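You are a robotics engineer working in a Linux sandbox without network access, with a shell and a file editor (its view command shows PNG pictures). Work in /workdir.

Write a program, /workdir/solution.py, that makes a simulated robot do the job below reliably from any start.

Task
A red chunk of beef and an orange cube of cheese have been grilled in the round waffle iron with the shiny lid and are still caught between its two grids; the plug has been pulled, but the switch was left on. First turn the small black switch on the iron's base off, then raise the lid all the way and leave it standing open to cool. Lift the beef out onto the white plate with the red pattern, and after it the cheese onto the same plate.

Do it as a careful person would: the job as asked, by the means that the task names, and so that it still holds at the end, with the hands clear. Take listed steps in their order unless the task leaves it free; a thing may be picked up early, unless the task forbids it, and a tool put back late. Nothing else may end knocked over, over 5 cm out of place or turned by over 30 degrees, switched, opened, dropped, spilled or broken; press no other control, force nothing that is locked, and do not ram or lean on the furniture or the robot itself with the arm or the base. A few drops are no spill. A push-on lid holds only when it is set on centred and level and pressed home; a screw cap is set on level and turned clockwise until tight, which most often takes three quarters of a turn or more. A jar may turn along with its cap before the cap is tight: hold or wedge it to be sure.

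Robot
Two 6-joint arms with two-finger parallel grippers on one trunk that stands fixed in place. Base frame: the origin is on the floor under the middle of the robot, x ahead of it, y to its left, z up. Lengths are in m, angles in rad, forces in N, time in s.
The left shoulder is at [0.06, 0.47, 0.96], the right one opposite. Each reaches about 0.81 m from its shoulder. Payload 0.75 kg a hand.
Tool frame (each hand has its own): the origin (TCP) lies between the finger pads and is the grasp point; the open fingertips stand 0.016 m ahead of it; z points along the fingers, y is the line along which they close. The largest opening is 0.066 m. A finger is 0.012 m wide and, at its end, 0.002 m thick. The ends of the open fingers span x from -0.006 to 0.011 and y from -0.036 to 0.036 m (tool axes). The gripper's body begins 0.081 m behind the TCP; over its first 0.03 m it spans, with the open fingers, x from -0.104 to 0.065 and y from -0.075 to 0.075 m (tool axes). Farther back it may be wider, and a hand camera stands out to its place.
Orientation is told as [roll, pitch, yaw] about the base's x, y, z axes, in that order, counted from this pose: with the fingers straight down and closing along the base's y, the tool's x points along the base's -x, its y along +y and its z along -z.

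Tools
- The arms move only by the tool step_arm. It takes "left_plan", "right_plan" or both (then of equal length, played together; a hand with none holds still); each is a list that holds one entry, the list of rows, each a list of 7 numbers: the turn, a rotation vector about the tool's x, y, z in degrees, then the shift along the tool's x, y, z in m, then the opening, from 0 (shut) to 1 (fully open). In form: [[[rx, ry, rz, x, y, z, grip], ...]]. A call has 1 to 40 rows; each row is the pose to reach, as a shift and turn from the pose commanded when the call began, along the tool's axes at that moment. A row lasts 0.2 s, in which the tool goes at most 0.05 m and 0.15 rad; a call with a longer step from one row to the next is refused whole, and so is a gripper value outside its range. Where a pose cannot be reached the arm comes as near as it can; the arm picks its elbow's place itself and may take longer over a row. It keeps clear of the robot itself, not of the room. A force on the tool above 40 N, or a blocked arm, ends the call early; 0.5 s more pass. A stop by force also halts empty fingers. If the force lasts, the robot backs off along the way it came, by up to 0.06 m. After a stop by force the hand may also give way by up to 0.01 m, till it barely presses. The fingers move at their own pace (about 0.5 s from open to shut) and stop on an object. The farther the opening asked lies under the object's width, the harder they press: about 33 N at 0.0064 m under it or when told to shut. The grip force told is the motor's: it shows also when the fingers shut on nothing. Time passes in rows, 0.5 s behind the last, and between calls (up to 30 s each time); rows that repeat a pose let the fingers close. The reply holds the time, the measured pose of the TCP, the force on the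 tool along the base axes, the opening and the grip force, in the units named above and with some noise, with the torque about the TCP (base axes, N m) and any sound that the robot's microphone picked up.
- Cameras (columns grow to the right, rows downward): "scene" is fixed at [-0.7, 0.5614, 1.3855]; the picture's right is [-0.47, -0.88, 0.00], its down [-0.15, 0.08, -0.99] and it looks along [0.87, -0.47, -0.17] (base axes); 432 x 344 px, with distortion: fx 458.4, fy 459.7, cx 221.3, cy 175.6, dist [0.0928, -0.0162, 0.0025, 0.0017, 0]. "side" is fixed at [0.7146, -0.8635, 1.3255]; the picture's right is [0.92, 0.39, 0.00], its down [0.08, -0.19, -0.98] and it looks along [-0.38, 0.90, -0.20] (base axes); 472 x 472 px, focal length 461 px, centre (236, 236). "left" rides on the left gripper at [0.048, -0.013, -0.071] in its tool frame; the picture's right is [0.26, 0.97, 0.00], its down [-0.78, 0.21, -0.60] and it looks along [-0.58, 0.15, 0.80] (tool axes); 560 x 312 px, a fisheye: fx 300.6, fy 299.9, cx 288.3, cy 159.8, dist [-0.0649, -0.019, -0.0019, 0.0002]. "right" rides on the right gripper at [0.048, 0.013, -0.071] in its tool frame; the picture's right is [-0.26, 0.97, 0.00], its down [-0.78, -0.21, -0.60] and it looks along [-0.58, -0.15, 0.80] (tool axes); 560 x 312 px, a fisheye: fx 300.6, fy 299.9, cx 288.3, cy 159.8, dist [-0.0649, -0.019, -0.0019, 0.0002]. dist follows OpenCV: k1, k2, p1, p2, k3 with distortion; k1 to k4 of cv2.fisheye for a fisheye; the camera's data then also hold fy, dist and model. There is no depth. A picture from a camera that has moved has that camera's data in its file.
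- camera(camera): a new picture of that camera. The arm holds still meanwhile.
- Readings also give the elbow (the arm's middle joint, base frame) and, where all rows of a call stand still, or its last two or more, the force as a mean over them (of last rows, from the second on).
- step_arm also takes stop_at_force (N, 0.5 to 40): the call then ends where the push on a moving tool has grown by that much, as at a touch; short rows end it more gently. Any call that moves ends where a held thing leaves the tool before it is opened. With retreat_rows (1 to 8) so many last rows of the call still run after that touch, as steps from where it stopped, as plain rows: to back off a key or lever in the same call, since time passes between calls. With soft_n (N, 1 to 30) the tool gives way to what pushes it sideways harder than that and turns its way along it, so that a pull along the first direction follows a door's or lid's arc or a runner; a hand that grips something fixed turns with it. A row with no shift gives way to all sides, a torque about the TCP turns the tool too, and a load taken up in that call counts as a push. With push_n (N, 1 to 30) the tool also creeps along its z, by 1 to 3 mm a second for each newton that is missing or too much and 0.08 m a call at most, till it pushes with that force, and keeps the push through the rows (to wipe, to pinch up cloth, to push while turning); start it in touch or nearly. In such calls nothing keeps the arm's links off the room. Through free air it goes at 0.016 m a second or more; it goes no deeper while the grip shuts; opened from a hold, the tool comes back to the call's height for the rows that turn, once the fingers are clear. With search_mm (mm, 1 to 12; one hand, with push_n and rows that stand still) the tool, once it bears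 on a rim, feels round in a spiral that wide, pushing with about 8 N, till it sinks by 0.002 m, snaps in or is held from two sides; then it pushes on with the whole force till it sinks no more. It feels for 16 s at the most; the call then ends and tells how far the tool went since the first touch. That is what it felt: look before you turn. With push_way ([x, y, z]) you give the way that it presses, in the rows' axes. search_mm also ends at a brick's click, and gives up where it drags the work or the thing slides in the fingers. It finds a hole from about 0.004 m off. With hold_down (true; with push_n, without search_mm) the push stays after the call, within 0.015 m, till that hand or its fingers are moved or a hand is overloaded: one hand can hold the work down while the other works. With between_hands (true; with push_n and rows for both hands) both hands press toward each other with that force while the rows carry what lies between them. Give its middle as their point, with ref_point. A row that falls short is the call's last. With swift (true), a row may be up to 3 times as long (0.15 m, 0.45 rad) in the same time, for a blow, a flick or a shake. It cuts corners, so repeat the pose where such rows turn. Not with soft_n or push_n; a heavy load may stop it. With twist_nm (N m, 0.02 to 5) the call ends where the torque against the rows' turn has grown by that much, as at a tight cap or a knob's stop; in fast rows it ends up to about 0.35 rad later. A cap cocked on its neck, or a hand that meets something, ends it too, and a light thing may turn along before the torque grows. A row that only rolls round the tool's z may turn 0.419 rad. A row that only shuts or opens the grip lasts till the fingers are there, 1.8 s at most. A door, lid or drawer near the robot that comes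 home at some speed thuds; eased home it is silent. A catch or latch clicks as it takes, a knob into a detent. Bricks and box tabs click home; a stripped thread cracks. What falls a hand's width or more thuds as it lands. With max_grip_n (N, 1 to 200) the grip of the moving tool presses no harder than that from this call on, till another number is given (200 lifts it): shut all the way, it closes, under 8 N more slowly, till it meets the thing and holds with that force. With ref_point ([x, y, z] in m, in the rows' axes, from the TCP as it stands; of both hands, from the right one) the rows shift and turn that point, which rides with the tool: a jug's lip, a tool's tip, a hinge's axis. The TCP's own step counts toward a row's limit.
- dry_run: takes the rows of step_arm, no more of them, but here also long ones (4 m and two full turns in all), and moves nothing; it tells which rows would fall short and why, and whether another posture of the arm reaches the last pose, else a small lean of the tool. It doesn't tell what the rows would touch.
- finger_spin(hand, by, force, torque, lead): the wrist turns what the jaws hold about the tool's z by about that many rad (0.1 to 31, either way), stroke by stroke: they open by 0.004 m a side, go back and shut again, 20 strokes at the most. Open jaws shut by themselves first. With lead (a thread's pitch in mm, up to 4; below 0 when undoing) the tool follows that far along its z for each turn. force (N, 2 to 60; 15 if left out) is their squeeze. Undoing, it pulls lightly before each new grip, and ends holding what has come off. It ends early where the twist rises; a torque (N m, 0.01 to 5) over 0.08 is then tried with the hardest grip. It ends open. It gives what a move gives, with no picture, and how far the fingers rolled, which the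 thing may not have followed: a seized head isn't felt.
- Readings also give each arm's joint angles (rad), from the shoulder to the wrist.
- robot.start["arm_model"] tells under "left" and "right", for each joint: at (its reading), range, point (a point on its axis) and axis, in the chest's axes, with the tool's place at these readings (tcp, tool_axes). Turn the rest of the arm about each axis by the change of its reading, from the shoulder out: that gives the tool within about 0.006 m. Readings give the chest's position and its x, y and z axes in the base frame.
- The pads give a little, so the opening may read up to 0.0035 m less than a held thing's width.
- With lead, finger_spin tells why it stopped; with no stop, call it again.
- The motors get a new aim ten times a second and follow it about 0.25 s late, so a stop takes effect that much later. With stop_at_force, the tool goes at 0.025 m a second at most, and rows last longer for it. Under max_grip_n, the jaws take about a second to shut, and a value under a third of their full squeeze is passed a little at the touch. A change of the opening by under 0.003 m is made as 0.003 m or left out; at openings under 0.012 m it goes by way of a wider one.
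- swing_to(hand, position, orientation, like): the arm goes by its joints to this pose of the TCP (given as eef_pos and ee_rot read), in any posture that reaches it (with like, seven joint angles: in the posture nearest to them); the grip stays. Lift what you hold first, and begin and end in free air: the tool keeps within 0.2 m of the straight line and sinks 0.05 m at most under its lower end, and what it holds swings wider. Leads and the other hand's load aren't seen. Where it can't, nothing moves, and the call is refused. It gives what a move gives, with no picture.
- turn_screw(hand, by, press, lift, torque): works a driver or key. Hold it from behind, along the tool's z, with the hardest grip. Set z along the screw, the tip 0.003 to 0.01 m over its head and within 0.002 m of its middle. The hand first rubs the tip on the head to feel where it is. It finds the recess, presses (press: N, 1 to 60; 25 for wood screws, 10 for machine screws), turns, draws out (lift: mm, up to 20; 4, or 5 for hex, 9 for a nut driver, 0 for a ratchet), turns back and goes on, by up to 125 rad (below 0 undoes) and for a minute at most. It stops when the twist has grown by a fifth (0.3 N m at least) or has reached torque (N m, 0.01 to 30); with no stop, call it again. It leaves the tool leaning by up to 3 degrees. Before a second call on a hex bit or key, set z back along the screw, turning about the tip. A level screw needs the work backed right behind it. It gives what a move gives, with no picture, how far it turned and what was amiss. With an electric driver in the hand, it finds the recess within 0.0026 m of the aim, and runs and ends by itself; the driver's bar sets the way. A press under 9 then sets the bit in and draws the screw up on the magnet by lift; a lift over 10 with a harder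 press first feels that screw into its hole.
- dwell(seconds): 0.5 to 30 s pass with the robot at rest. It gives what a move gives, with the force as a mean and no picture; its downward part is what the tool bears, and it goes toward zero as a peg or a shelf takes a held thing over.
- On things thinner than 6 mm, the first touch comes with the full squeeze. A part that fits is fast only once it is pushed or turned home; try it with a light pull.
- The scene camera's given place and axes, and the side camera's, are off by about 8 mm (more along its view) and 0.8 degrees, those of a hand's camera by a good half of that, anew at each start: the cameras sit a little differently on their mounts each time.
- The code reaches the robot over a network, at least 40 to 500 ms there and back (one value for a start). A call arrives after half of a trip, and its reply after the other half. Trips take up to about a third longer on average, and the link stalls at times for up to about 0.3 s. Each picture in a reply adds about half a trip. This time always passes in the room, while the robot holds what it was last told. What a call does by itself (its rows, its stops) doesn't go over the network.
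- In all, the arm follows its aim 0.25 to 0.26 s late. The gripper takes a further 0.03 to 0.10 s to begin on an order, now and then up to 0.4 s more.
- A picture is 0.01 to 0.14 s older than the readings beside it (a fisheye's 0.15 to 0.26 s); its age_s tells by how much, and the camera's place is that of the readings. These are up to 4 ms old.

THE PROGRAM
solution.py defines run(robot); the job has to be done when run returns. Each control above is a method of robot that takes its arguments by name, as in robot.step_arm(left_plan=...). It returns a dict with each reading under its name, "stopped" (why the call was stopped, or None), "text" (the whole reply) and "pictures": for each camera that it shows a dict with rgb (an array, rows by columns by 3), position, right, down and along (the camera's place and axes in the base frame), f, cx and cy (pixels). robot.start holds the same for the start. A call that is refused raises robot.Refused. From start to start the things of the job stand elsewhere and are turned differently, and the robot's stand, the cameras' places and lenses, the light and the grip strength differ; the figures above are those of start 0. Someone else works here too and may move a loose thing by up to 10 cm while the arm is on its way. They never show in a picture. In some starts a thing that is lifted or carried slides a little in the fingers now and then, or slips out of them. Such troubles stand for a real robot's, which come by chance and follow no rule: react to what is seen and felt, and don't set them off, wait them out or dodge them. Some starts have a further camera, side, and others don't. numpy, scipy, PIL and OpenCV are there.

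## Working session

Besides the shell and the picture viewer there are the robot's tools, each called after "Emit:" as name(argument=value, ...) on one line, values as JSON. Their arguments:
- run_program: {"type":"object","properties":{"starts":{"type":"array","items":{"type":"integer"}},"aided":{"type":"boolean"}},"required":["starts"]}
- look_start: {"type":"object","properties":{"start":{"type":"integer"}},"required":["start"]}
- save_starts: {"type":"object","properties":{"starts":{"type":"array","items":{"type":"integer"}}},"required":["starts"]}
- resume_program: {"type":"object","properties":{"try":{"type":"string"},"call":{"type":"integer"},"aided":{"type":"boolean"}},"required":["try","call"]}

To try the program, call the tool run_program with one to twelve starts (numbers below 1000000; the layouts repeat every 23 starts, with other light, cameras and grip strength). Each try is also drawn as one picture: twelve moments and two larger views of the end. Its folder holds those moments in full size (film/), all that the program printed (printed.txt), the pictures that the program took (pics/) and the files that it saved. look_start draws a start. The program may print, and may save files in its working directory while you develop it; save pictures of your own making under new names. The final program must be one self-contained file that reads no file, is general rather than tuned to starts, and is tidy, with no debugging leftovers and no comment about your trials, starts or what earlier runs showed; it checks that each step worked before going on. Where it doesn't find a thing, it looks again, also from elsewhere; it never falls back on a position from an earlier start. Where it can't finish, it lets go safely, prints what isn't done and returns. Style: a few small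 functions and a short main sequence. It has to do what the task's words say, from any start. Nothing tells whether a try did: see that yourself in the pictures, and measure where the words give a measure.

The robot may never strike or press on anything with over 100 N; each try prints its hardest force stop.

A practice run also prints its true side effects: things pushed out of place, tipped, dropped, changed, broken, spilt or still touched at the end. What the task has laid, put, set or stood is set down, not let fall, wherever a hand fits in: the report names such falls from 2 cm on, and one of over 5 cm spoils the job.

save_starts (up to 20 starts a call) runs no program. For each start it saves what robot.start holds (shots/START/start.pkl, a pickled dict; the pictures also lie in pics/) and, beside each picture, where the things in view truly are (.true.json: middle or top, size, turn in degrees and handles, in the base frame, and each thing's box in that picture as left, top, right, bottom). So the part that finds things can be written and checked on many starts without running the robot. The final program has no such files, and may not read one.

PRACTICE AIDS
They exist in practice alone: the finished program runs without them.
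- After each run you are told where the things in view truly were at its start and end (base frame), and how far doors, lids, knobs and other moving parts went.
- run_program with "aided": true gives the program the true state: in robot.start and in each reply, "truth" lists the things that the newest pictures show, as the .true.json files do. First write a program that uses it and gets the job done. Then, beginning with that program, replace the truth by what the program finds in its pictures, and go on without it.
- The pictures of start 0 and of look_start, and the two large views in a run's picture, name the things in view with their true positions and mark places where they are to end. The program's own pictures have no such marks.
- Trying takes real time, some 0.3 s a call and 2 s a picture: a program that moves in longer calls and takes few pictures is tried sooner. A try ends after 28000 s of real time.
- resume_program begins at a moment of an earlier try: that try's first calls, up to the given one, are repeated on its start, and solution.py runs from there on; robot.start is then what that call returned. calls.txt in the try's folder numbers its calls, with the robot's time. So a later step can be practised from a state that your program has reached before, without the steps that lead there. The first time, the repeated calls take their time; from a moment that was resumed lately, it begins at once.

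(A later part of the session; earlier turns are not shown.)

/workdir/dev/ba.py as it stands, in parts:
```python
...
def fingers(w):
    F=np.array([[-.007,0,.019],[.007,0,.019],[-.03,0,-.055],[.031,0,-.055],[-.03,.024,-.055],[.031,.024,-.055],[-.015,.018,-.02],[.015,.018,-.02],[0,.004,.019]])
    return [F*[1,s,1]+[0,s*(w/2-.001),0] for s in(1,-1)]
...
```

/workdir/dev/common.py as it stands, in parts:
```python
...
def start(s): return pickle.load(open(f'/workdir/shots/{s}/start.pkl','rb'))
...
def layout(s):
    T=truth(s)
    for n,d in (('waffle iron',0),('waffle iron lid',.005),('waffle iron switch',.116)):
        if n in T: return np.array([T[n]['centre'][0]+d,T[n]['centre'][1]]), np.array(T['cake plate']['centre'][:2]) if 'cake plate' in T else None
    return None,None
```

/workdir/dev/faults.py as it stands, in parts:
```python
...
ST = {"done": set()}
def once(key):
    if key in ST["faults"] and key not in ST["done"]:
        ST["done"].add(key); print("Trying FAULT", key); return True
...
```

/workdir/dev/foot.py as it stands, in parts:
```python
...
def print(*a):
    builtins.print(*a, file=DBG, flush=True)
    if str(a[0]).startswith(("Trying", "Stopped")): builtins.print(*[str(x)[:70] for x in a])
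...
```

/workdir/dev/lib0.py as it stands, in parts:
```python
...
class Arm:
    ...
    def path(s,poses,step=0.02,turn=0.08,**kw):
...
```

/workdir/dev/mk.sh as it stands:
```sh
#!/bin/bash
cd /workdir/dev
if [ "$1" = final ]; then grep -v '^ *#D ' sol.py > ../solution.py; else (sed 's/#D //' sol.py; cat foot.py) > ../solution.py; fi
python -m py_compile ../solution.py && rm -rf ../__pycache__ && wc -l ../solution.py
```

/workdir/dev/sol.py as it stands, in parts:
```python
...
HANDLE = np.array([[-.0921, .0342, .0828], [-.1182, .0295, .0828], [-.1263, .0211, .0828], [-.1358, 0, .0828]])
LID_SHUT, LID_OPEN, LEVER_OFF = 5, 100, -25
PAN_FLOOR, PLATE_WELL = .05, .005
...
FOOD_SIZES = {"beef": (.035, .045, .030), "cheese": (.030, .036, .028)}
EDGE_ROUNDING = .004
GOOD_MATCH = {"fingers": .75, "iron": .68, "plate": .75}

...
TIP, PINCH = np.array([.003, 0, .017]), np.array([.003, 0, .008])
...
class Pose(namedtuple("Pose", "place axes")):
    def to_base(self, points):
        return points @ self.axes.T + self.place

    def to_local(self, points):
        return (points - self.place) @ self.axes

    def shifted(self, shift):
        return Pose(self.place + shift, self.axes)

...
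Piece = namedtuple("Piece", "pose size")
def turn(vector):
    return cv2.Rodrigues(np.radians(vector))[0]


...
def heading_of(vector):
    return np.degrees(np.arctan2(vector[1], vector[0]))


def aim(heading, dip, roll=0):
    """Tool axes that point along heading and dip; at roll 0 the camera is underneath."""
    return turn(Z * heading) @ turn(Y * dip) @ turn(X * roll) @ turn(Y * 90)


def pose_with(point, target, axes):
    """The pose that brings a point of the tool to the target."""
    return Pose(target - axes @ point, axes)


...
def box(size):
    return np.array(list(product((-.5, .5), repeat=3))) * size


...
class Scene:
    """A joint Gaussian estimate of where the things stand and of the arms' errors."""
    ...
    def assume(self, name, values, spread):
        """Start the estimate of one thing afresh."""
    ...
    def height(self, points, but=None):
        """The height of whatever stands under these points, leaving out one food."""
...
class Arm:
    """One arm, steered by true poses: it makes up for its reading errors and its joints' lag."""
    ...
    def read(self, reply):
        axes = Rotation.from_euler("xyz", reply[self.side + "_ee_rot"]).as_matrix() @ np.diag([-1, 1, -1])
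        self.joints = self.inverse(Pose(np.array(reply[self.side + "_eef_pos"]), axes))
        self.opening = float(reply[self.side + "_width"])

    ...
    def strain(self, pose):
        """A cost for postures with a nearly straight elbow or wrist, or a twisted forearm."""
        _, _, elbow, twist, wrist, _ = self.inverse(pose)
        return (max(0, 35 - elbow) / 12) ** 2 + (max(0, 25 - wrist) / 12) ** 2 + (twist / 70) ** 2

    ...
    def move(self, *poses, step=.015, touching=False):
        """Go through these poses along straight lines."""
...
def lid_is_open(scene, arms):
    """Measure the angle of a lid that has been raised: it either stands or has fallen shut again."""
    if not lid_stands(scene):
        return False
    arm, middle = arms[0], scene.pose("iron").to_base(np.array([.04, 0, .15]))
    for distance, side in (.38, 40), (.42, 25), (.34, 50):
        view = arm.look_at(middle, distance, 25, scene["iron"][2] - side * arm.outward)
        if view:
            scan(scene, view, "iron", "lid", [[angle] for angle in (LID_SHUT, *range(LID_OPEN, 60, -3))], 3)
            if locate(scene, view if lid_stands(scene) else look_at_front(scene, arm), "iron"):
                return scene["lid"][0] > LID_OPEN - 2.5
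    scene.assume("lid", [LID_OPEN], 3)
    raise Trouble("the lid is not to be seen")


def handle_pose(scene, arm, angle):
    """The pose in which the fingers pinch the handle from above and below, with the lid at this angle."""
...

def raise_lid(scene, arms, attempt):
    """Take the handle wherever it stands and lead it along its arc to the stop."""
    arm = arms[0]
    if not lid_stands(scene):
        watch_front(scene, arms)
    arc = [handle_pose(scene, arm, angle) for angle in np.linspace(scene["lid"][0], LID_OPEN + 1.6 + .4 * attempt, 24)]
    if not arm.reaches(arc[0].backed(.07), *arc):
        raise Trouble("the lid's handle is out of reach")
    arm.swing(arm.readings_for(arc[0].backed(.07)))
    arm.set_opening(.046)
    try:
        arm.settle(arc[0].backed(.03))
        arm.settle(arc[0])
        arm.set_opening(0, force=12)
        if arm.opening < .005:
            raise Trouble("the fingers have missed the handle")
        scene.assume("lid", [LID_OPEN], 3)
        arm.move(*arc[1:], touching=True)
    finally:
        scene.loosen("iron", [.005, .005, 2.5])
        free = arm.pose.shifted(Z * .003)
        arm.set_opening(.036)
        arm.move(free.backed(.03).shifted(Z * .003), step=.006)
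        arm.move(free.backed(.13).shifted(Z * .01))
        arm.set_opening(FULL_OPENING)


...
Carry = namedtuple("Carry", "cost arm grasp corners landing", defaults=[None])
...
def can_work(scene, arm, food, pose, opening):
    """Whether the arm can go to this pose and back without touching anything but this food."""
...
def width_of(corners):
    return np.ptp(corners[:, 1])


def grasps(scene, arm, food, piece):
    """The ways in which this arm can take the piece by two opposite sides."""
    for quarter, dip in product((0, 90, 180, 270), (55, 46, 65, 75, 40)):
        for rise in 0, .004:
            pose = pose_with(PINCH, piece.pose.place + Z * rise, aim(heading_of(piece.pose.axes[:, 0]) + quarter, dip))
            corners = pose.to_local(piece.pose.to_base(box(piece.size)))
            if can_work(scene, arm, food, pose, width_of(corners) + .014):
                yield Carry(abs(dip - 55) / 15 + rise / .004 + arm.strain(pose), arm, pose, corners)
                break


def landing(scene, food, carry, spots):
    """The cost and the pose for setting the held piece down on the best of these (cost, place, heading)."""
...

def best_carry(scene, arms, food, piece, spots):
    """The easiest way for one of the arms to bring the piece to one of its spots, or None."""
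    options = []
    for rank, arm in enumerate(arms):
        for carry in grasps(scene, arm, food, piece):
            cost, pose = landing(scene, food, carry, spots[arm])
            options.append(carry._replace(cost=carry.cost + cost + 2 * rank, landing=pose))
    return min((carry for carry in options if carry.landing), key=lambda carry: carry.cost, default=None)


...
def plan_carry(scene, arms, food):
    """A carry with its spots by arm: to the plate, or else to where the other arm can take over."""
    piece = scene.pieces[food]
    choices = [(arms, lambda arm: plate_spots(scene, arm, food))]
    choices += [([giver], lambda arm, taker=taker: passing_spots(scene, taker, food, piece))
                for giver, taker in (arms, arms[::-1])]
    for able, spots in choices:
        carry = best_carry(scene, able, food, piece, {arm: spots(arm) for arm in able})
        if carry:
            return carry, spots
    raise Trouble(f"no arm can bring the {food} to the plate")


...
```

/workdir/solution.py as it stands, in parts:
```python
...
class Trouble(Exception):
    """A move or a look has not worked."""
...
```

```bash
cd /workdir; grep -A26 'FAULT lid' runs/018_start140/debug.txt | cut -c1-150
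```

```text
Trying FAULT lid 55
 r  #26 [ 0.266 -0.23   1.016] err [-0.3  0.8  1.8] q [ 80 -99 127 -67  62   5] F [ 2  1 -9] w 0.066
 look #27
   fit iron 128 matched 0.83 surprise 0.2
 r  #28 [ 0.255 -0.197  1.013] err [ 0.2  0.1 -2.2] q [  83  -95  142 -109   60   55] F [ -1 -12   2] w 0.066
 grip [0.046] {} -> 0.045 0.0
 r  #30 [ 0.291 -0.179  1.01 ] err [ 0.7 -0.   0.7] q [  74  -89  137 -117   56   60] F [ -6 -11   2] w 0.045
 r  #31 [ 0.317 -0.165  1.004] err [0.5 0.3 0.1] q [  69  -84  133 -123   53   64] F [ -6 -10   2] w 0.045
 grip [0] {'force': 12} -> 0.0138 10.4
 rT #33 [ 0.421 -0.164  1.171] err [-0.2  1.7 -3.1] q [  55  -88  105 -105   39   26] F [ -8 -14  -4] w 0.0159
 grip [0.036] {} -> 0.0364 1.8
 r  #35 [ 0.394 -0.169  1.164] err [  1.4   3.7 -14.4] q [  59  -92  109 -102   42   24] F [16 18 -5] w 0.0367
 r  #36 [ 0.297 -0.203  1.187] err [-0.3  0.2 -3.2] q [  77 -106  117  -91   60   14] F [12 16 -5] w 0.0372
 grip [0.066] {} -> 0.066 0.0
raise_lid [0] ->  | iron [ 0.452  -0.1681 -0.008 ] lid 53.4 lever -24.7 plate 
      truth switch -0.0 lid 52.6 chunk [0.332, -0.235, 0.965] plate [0.41, -0.501, 0.912] cube [0.325, -0.171, 0.964] iron [0.33, -0.202, 0.936] lid [
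   arch 27
 r  #38 [ 0.292 -0.34   1.186] err [-1.1 -1.5  1.2] q [  13 -115   96   23   77  -29] F [ -8   2 -12] w 0.066
 look #39
  !! stopped in row 19 (right hand): the force on the tool passed its limit at 40 N (the readings are from after the stop); the commanded pose is now 
 r  #40 [ 0.283 -0.309  1.041] err [ 14.6 -76.2  26. ] q [  64 -109  122  -45   67   -4] F [-4  7 -1] w 0.0655
Trying again: stopped in row 19 (right hand): the force on the tool passed its limit at 40 N (the readings are from after the stop); the commanded pos
lid_is_open [] -> False | iron [ 0.452  -0.1681 -0.008 ] lid 5.0 lever -24.7 plate 
      truth switch 0.0 lid 2.9 chunk [0.188, -0.373, 0.919] plate [0.413, -0.507, 0.912] cube [0.178, -0.318, 0.913] iron [0.243, -0.329, 0.916] lid [
 r  #41 [ 0.27  -0.237  1.018] err [ 3.5 -6.1  4. ] q [ 79 -99 127 -66  62   4] F [ -2 -11   1] w 0.0658
 look #42
   fit iron 135 matched 0.21 surprise 13.9
```

View /workdir/runs/018_start140/film.png

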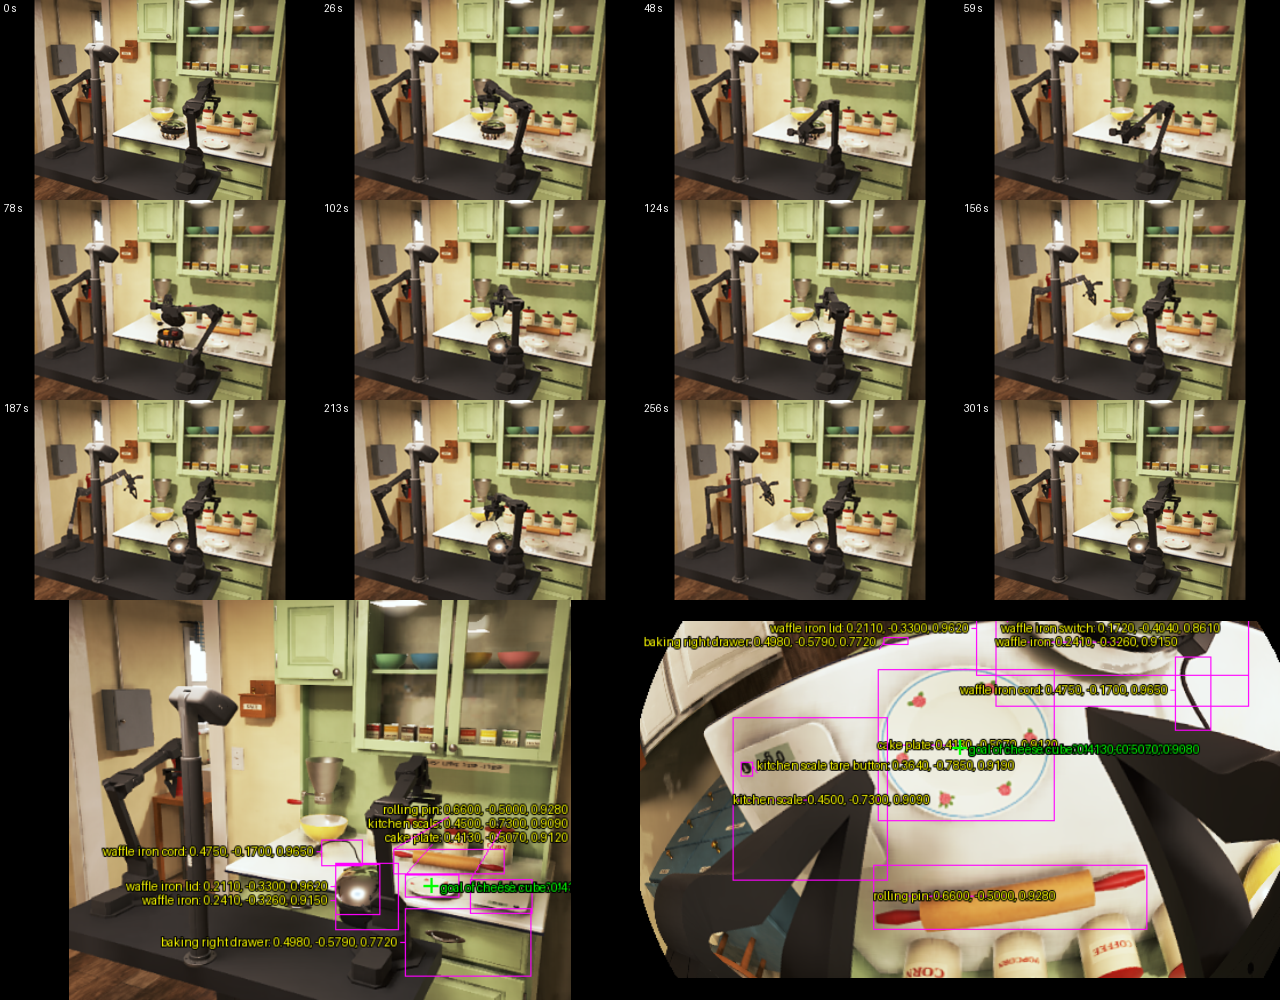

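```bash
cd /workdir/dev; python - <<'E'
s=open('sol.py').read()
def rep(a,b):
    global s
    assert s.count(a)==1,a
    s=s.replace(a,b)
rep('''def raise_lid(scene, arms, attempt):''','''def lead_lid(arm, angles, arc):
    """Follow the handle's arc; if that is cut short, lay the lid back, or it would fall onto the fingers."""
    try:
        arm.move(*arc[1:], touching=True)
    except Trouble:
        reached = np.argmin([np.linalg.norm(pose.place - arm.pose.place) for pose in arc])
        if angles[reached] < LID_BALANCED:
            arm.move(*arc[reached::-1], touching=True)
        raise


def raise_lid(scene, arms, attempt):''')
rep('''    arc = [handle_pose(scene, arm, angle) for angle in np.linspace(scene["lid"][0], LID_OPEN + 1.6 + .4 * attempt, 24)]
''','''    angles = np.linspace(scene["lid"][0], LID_OPEN + 1.6 + .4 * attempt, 24)
    arc = [handle_pose(scene, arm, angle) for angle in angles]
''')
rep('''        scene.assume("lid", [LID_OPEN], 3)
        arm.move(*arc[1:], touching=True)
''','''        scene.assume("lid", [LID_OPEN], 3)
        lead_lid(arm, angles, arc)
''')
rep('LID_SHUT, LID_OPEN, LEVER_OFF = 5, 100, -25','LID_SHUT, LID_BALANCED, LID_OPEN, LEVER_OFF = 5, 80, 100, -25')
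rep('''def grasps(scene, arm, food, piece):
    """The ways in which this arm can take the piece by two opposite sides."""
    for quarter, dip in product((0, 90, 180, 270), (55, 46, 65, 75, 40)):
        for rise in 0, .004:
            pose = pose_with(PINCH, piece.pose.place + Z * rise, aim(heading_of(piece.pose.axes[:, 0]) + quarter, dip))
            corners = pose.to_local(piece.pose.to_base(box(piece.size)))
            if can_work(scene, arm, food, pose, width_of(corners) + .014):
                yield Carry(abs(dip - 55) / 15 + rise / .004 + arm.strain(pose), arm, pose, corners)
                break
''','''def grasps(scene, arm, food, piece, skews=(0,)):
    """The ways in which this arm can take the piece by two opposite sides, skewed to them by these angles."""
    for quarter, skew, dip in product((0, 90, 180, 270), skews, (55, 46, 65, 75, 40)):
        axes = aim(heading_of(piece.pose.axes[:, 0]) + quarter + skew, dip)
        for rise in 0, .004:
            pose = pose_with(PINCH, piece.pose.place + Z * rise, axes)
            corners = pose.to_local(piece.pose.to_base(box(piece.size)))
            if can_work(scene, arm, food, pose, width_of(corners) + .014):
                cost = abs(dip - 55) / 15 + abs(skew) / 10 + rise / .004 + arm.strain(pose)
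                yield Carry(cost, arm, pose, corners)
                break
''')
rep('def best_carry(scene, arms, food, piece, spots):','def best_carry(scene, arms, food, spots, skews):')
rep('''        for carry in grasps(scene, arm, food, piece):
            cost, pose = landing(scene, food, carry, spots[arm])''','''        for carry in grasps(scene, arm, food, scene.pieces[food], skews):
            cost, pose = landing(scene, food, carry, spots[arm])''')
rep('''    for able, spots in choices:
        carry = best_carry(scene, able, food, piece, {arm: spots(arm) for arm in able})''','''    for skews, (able, spots) in product(SKEWS, choices):
        carry = best_carry(scene, able, food, {arm: spots(arm) for arm in able}, skews)''')
rep('EDGE_ROUNDING = .004','EDGE_ROUNDING = .004\nSKEWS = [(0,), (-24, -12, 12, 24)]')
open('sol.py','w').write(s)
E
cat > mc.py <<'E'
"""share of dropped pieces with a feasible plan"""
import sys,time; sys.path.insert(0,'.')
import sol,common
from sol import *
class R: pass
rng=np.random.default_rng(int(sys.argv[1])); res=[]
for k in range(int(sys.argv[2])):
    n=rng.integers(23); r=R(); r.start=common.start(n); i,p=common.layout(n); sc=Scene(.9); arms=[Arm(r,d,sc) for d in('left','right')]
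    sc.assume('iron',[*i,0],0); sc.assume('plate',[*p,0],0); sc.assume('lid',[100],0)
    while True:
        xy=i+(p-i)*rng.uniform(0,1)+rng.normal(0,.035,2); food=['beef','cheese'][k%2]; size=np.array(FOOD_SIZES[food])
        P=Pose(np.r_[xy,0],turn(Z*rng.uniform(0,180))); h=sc.height(P.to_base(box(size*.9)))
        if np.ptp(h)<.012 and np.linalg.norm(xy-p)>.055 and (h.max()<.925 or np.linalg.norm(xy-i)<.065): break
    sc.pieces[food]=Piece(P.shifted(Z*(h.mean()+size[2]/2)),size); out=[]
    for sk in [(0,)],[(0,),(-24,-12,12,24)]:
        sol.SKEWS=sk; t=time.time()
        try: plan_carry(sc,arms,food); out.append(1)
        except Trouble: out.append(0)
        if out[0]: out=[1,1]; break
    res.append(out)
    if not out[1]: print(n,food,'rel iron',(xy-i).round(3),'rel plate',(xy-p).round(3),round(heading_of(P.axes[:,0])),'t',round(time.time()-t),flush=True)
print(np.mean(res,0))
E
export OMP_NUM_THREADS=1; (timeout 550 python mc.py 1 60 > a.txt 2>&1 & timeout 550 python mc.py 2 60 > b.txt 2>&1; wait); cat a.txt b.txt
```

```text
11 cheese rel iron [ 0.037 -0.045] rel plate [0.068 0.242] 173 t 14
22 cheese rel iron [ 0.04  -0.128] rel plate [0.08 0.2 ] 108 t 11
[0.91666667 0.96666667]
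8 cheese rel iron [-0.02  -0.052] rel plate [0.066 0.307] 43 t 12
18 beef rel iron [ 0.037 -0.124] rel plate [0.072 0.146] 110 t 14
[0.93333333 0.96666667]
```

```bash
cd /workdir/dev; cat >> faults.py <<'E'
_move = Arm.move
def move(self, *poses, **k):
    if len(poses) > 20 and once("lid stop"):
        _move(self, *poses[:int(ST["rng"].integers(6, 16))], **k); raise Trouble("stopped (injected)")
    return _move(self, *poses, **k)
Arm.move = move
E
./mk.sh; cat faults.py >> ../solution.py; echo 'FAULTS = [("lid stop", "drop cheese")]' >> ../solution.py; python -m py_compile ../solution.py; rm -rf ../__pycache__
```

```text
1202 ../solution.py
```

Emit:
run_program(starts=[140,157,153,159], aided=true)

```text
start 140: the program ran to its end; ended at 231 s after 107 calls; force stops 0; side effects: cheese cube was dropped, not set down; picture: runs/019_start140/film.png
truly, at the start (base frame, m): waffle iron switch middle [0.336, -0.17, 0.93], turned to 50.0 degrees (shut 0.0, open 50.0); waffle iron lid middle [0.447, -0.17, 0.996], turned to 5.4 degrees (shut 0.0, open 100.0); beef chunk middle [0.451, -0.203, 0.965], turned 90.0 degrees; cake plate middle [0.41, -0.501, 0.912], turned 146.0 degrees; cheese cube middle [0.45, -0.138, 0.964], turned 90.0 degrees; kitchen scale middle [0.45, -0.73, 0.909], turned -90.0 degrees; kitchen scale tare button middle [0.364, -0.785, 0.919], slid to -0.0 (shut 0.0, open 0.002); waffle iron middle [0.452, -0.17, 0.936], turned -90.0 degrees; rolling pin middle [0.66, -0.5, 0.928], turned 92.0 degrees; baking right drawer middle [0.498, -0.579, 0.772], slid to 0.0 (shut 0.0, open 0.345)
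truly, at the end (base frame, m): waffle iron switch middle [0.344, -0.185, 0.92], turned to -0.0 degrees (shut 0.0, open 50.0); waffle iron lid middle [0.585, -0.165, 1.081], turned to 100.0 degrees (shut 0.0, open 100.0); beef chunk middle [0.435, -0.514, 0.92], turned 88.0 degrees; cake plate middle [0.41, -0.501, 0.912], turned 146.0 degrees; cheese cube middle [0.398, -0.456, 0.925], turned 100.0 degrees; kitchen scale middle [0.45, -0.73, 0.909], turned -90.0 degrees; kitchen scale tare button middle [0.364, -0.785, 0.919], slid to -0.0 (shut 0.0, open 0.002); waffle iron middle [0.459, -0.175, 0.936], turned -85.0 degrees; rolling pin middle [0.66, -0.5, 0.928], turned 92.0 degrees; baking right drawer middle [0.498, -0.579, 0.772], slid to 0.0 (shut 0.0, open 0.345)
truly, parts that move: waffle iron switch turns from 0 (shut) to 50 (open) degrees: 50 at the start, -0 to 50 on the way, -0 at the end; waffle iron lid turns from 0 (shut) to 100 (open) degrees: 5.4 at the start, 4.8 to 100 on the way, 100 at the end; kitchen scale tare button slides from 0 (shut) to 2 (open) mm: -0 at the start, -0 to -0 on the way, -0 at the end; baking right drawer slides from 0 (shut) to 345 (open) mm: 0 at the start, 0 to 0 on the way, 0 at the end; baking left drawer slides from 0 (shut) to 345 (open) mm: 0 at the start, 0 to 0 on the way, 0 at the end
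Trying FAULT lid stop
Trying again: stopped (injected)
Trying FAULT drop cheese
Trying again: slipped
calls 107 real 598 clock [231.2]

start 157: the program ran to its end; ended at 282 s after 130 calls; force stops 0; side effects: none; picture: runs/019_start157/film.png
truly, at the start (base frame, m): waffle iron switch middle [0.336, 0.13, 0.93], turned to 50.0 degrees (shut 0.0, open 50.0); waffle iron lid middle [0.447, 0.13, 0.996], turned to 5.4 degrees (shut 0.0, open 100.0); beef chunk middle [0.451, 0.097, 0.965], turned 90.0 degrees; cake plate middle [0.427, -0.201, 0.912], turned 158.0 degrees; cheese cube middle [0.45, 0.162, 0.964], turned 90.0 degrees; kitchen scale tare button middle [0.364, -0.485, 0.919], slid to -0.0 (shut 0.0, open 0.002); kitchen scale middle [0.45, -0.43, 0.909], turned -90.0 degrees; waffle iron plug middle [0.58, 0.3, 0.921], turned 90.0 degrees; waffle iron middle [0.452, 0.13, 0.936], turned -90.0 degrees
truly, at the end (base frame, m): waffle iron switch middle [0.342, 0.148, 0.92], turned to -0.0 degrees (shut 0.0, open 50.0); waffle iron lid middle [0.583, 0.126, 1.081], turned to 100.0 degrees (shut 0.0, open 100.0); beef chunk middle [0.399, -0.194, 0.92], turned 120.0 degrees; cake plate middle [0.427, -0.201, 0.912], turned 159.0 degrees; cheese cube middle [0.461, -0.192, 0.92], turned 126.0 degrees; kitchen scale tare button middle [0.364, -0.485, 0.919], slid to -0.0 (shut 0.0, open 0.002); kitchen scale middle [0.45, -0.43, 0.909], turned -90.0 degrees; waffle iron plug middle [0.58, 0.3, 0.921], turned 90.0 degrees; waffle iron middle [0.457, 0.138, 0.936], turned -95.0 degrees
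truly, parts that move: waffle iron switch turns from 0 (shut) to 50 (open) degrees: 50 at the start, -0 to 50 on the way, -0 at the end; waffle iron lid turns from 0 (shut) to 100 (open) degrees: 5.4 at the start, 4.9 to 100 on the way, 100 at the end; kitchen scale tare button slides from 0 (shut) to 2 (open) mm: -0 at the start, -0 to -0 on the way, -0 at the end; baking left drawer slides from 0 (shut) to 345 (open) mm: 0 at the start, 0 to 0 on the way, 0 at the end; baking right drawer slides from 0 (shut) to 345 (open) mm: 0 at the start, 0 to 0 on the way, 0 at the end; sifter crank turns from 0 (shut) to 360 (open) degrees: 0 at the start, 0 to 0 on the way, 0 at the end
Trying FAULT lid stop
Trying again: stopped (injected)
Trying FAULT drop cheese
Trying again: slipped
calls 130 real 722 clock [282.4]

start 153: the program ran to its end; ended at 244 s after 123 calls; force stops 0; side effects: none; picture: runs/019_start153/film.png
truly, at the start (base frame, m): waffle iron switch middle [0.436, 0.23, 0.93], turned to 50.0 degrees (shut 0.0, open 50.0); waffle iron lid middle [0.547, 0.23, 0.996], turned to 5.4 degrees (shut 0.0, open 100.0); beef chunk middle [0.551, 0.197, 0.965], turned 90.0 degrees; cake plate middle [0.489, -0.091, 0.912], turned -17.0 degrees; kitchen scale tare button middle [0.464, -0.385, 0.919], slid to -0.0 (shut 0.0, open 0.002); kitchen scale middle [0.55, -0.33, 0.909], turned -90.0 degrees; waffle iron middle [0.552, 0.23, 0.936], turned -90.0 degrees
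truly, at the end (base frame, m): waffle iron switch middle [0.447, 0.256, 0.92], turned to -0.0 degrees (shut 0.0, open 50.0); waffle iron lid middle [0.687, 0.224, 1.081], turned to 100.0 degrees (shut 0.0, open 100.0); beef chunk middle [0.501, -0.116, 0.92], turned 127.0 degrees; cake plate middle [0.489, -0.091, 0.912], turned -17.0 degrees; cheese cube middle [0.476, -0.08, 0.92], turned -138.0 degrees; kitchen scale tare button middle [0.464, -0.385, 0.919], slid to -0.0 (shut 0.0, open 0.002); kitchen scale middle [0.55, -0.33, 0.909], turned -90.0 degrees; waffle iron middle [0.561, 0.24, 0.936], turned -98.0 degrees; waffle iron plug middle [0.68, 0.4, 0.921], turned 90.0 degrees
truly, parts that move: waffle iron switch turns from 0 (shut) to 50 (open) degrees: 50 at the start, -0 to 50 on the way, -0 at the end; waffle iron lid turns from 0 (shut) to 100 (open) degrees: 5.4 at the start, 4.8 to 100 on the way, 100 at the end; kitchen scale tare button slides from 0 (shut) to 2 (open) mm: -0 at the start, -0 to -0 on the way, -0 at the end; baking left drawer slides from 0 (shut) to 345 (open) mm: 0 at the start, 0 to 0 on the way, 0 at the end; baking right drawer slides from 0 (shut) to 345 (open) mm: 0 at the start, 0 to 0 on the way, 0 at the end
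Trying FAULT lid stop
Trying again: stopped (injected)
Trying FAULT drop cheese
Trying again: slipped
calls 123 real 683 clock [243.6]

start 159: the program ran to its end; ended at 264 s after 117 calls; force stops 0; side effects: none; picture: runs/019_start159/film.png
truly, at the start (base frame, m): waffle iron switch middle [0.386, 0.18, 0.93], turned to 50.0 degrees (shut 0.0, open 50.0); waffle iron lid middle [0.497, 0.18, 0.996], turned to 5.4 degrees (shut 0.0, open 100.0); cake plate middle [0.501, -0.112, 0.912], turned -36.0 degrees; kitchen scale tare button middle [0.414, -0.435, 0.919], slid to -0.0 (shut 0.0, open 0.002); kitchen scale middle [0.5, -0.38, 0.909], turned -90.0 degrees; waffle iron plug middle [0.63, 0.35, 0.921], turned 90.0 degrees; waffle iron middle [0.502, 0.18, 0.936], turned -90.0 degrees
truly, at the end (base frame, m): waffle iron switch middle [0.392, 0.2, 0.92], turned to -0.0 degrees (shut 0.0, open 50.0); waffle iron lid middle [0.633, 0.174, 1.081], turned to 100.0 degrees (shut 0.0, open 100.0); beef chunk middle [0.482, -0.131, 0.92], turned 126.0 degrees; cake plate middle [0.501, -0.112, 0.912], turned -36.0 degrees; cheese cube middle [0.519, -0.088, 0.923], turned 9.0 degrees; kitchen scale tare button middle [0.414, -0.435, 0.919], slid to -0.0 (shut 0.0, open 0.002); kitchen scale middle [0.5, -0.38, 0.909], turned -90.0 degrees; waffle iron plug middle [0.63, 0.35, 0.921], turned 90.0 degrees; waffle iron middle [0.507, 0.188, 0.936], turned -96.0 degrees
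truly, parts that move: waffle iron switch turns from 0 (shut) to 50 (open) degrees: 50 at the start, -0 to 50 on the way, -0 at the end; waffle iron lid turns from 0 (shut) to 100 (open) degrees: 5.4 at the start, 4.8 to 100 on the way, 100 at the end; kitchen scale tare button slides from 0 (shut) to 2 (open) mm: -0 at the start, -0 to -0 on the way, -0 at the end; baking left drawer slides from 0 (shut) to 345 (open) mm: 0 at the start, 0 to 0 on the way, 0 at the end; baking right drawer slides from 0 (shut) to 345 (open) mm: 0 at the start, 0 to 0 on the way, 0 at the end; sifter crank turns from 0 (shut) to 360 (open) degrees: 0 at the start, 0 to 0 on the way, 0 at the end
Trying FAULT lid stop
Trying again: stopped (injected)
Trying FAULT drop cheese
Trying again: slipped
calls 117 real 711 clock [264.2]
```

```bash
cd /workdir/dev; ./mk.sh final; cp sol.py sol_020.py; grep -n '#D\|open(\|pickle\|truth\|FAULT' ../solution.py; awk 'length>120' ../solution.py | wc -l; md5sum ../solution.py
```

```text
1144 ../solution.py
830:def lid_is_open(scene, arms):
0
7203a7bbc4a5b7cf96ebc060008f34e3  ../solution.py
```

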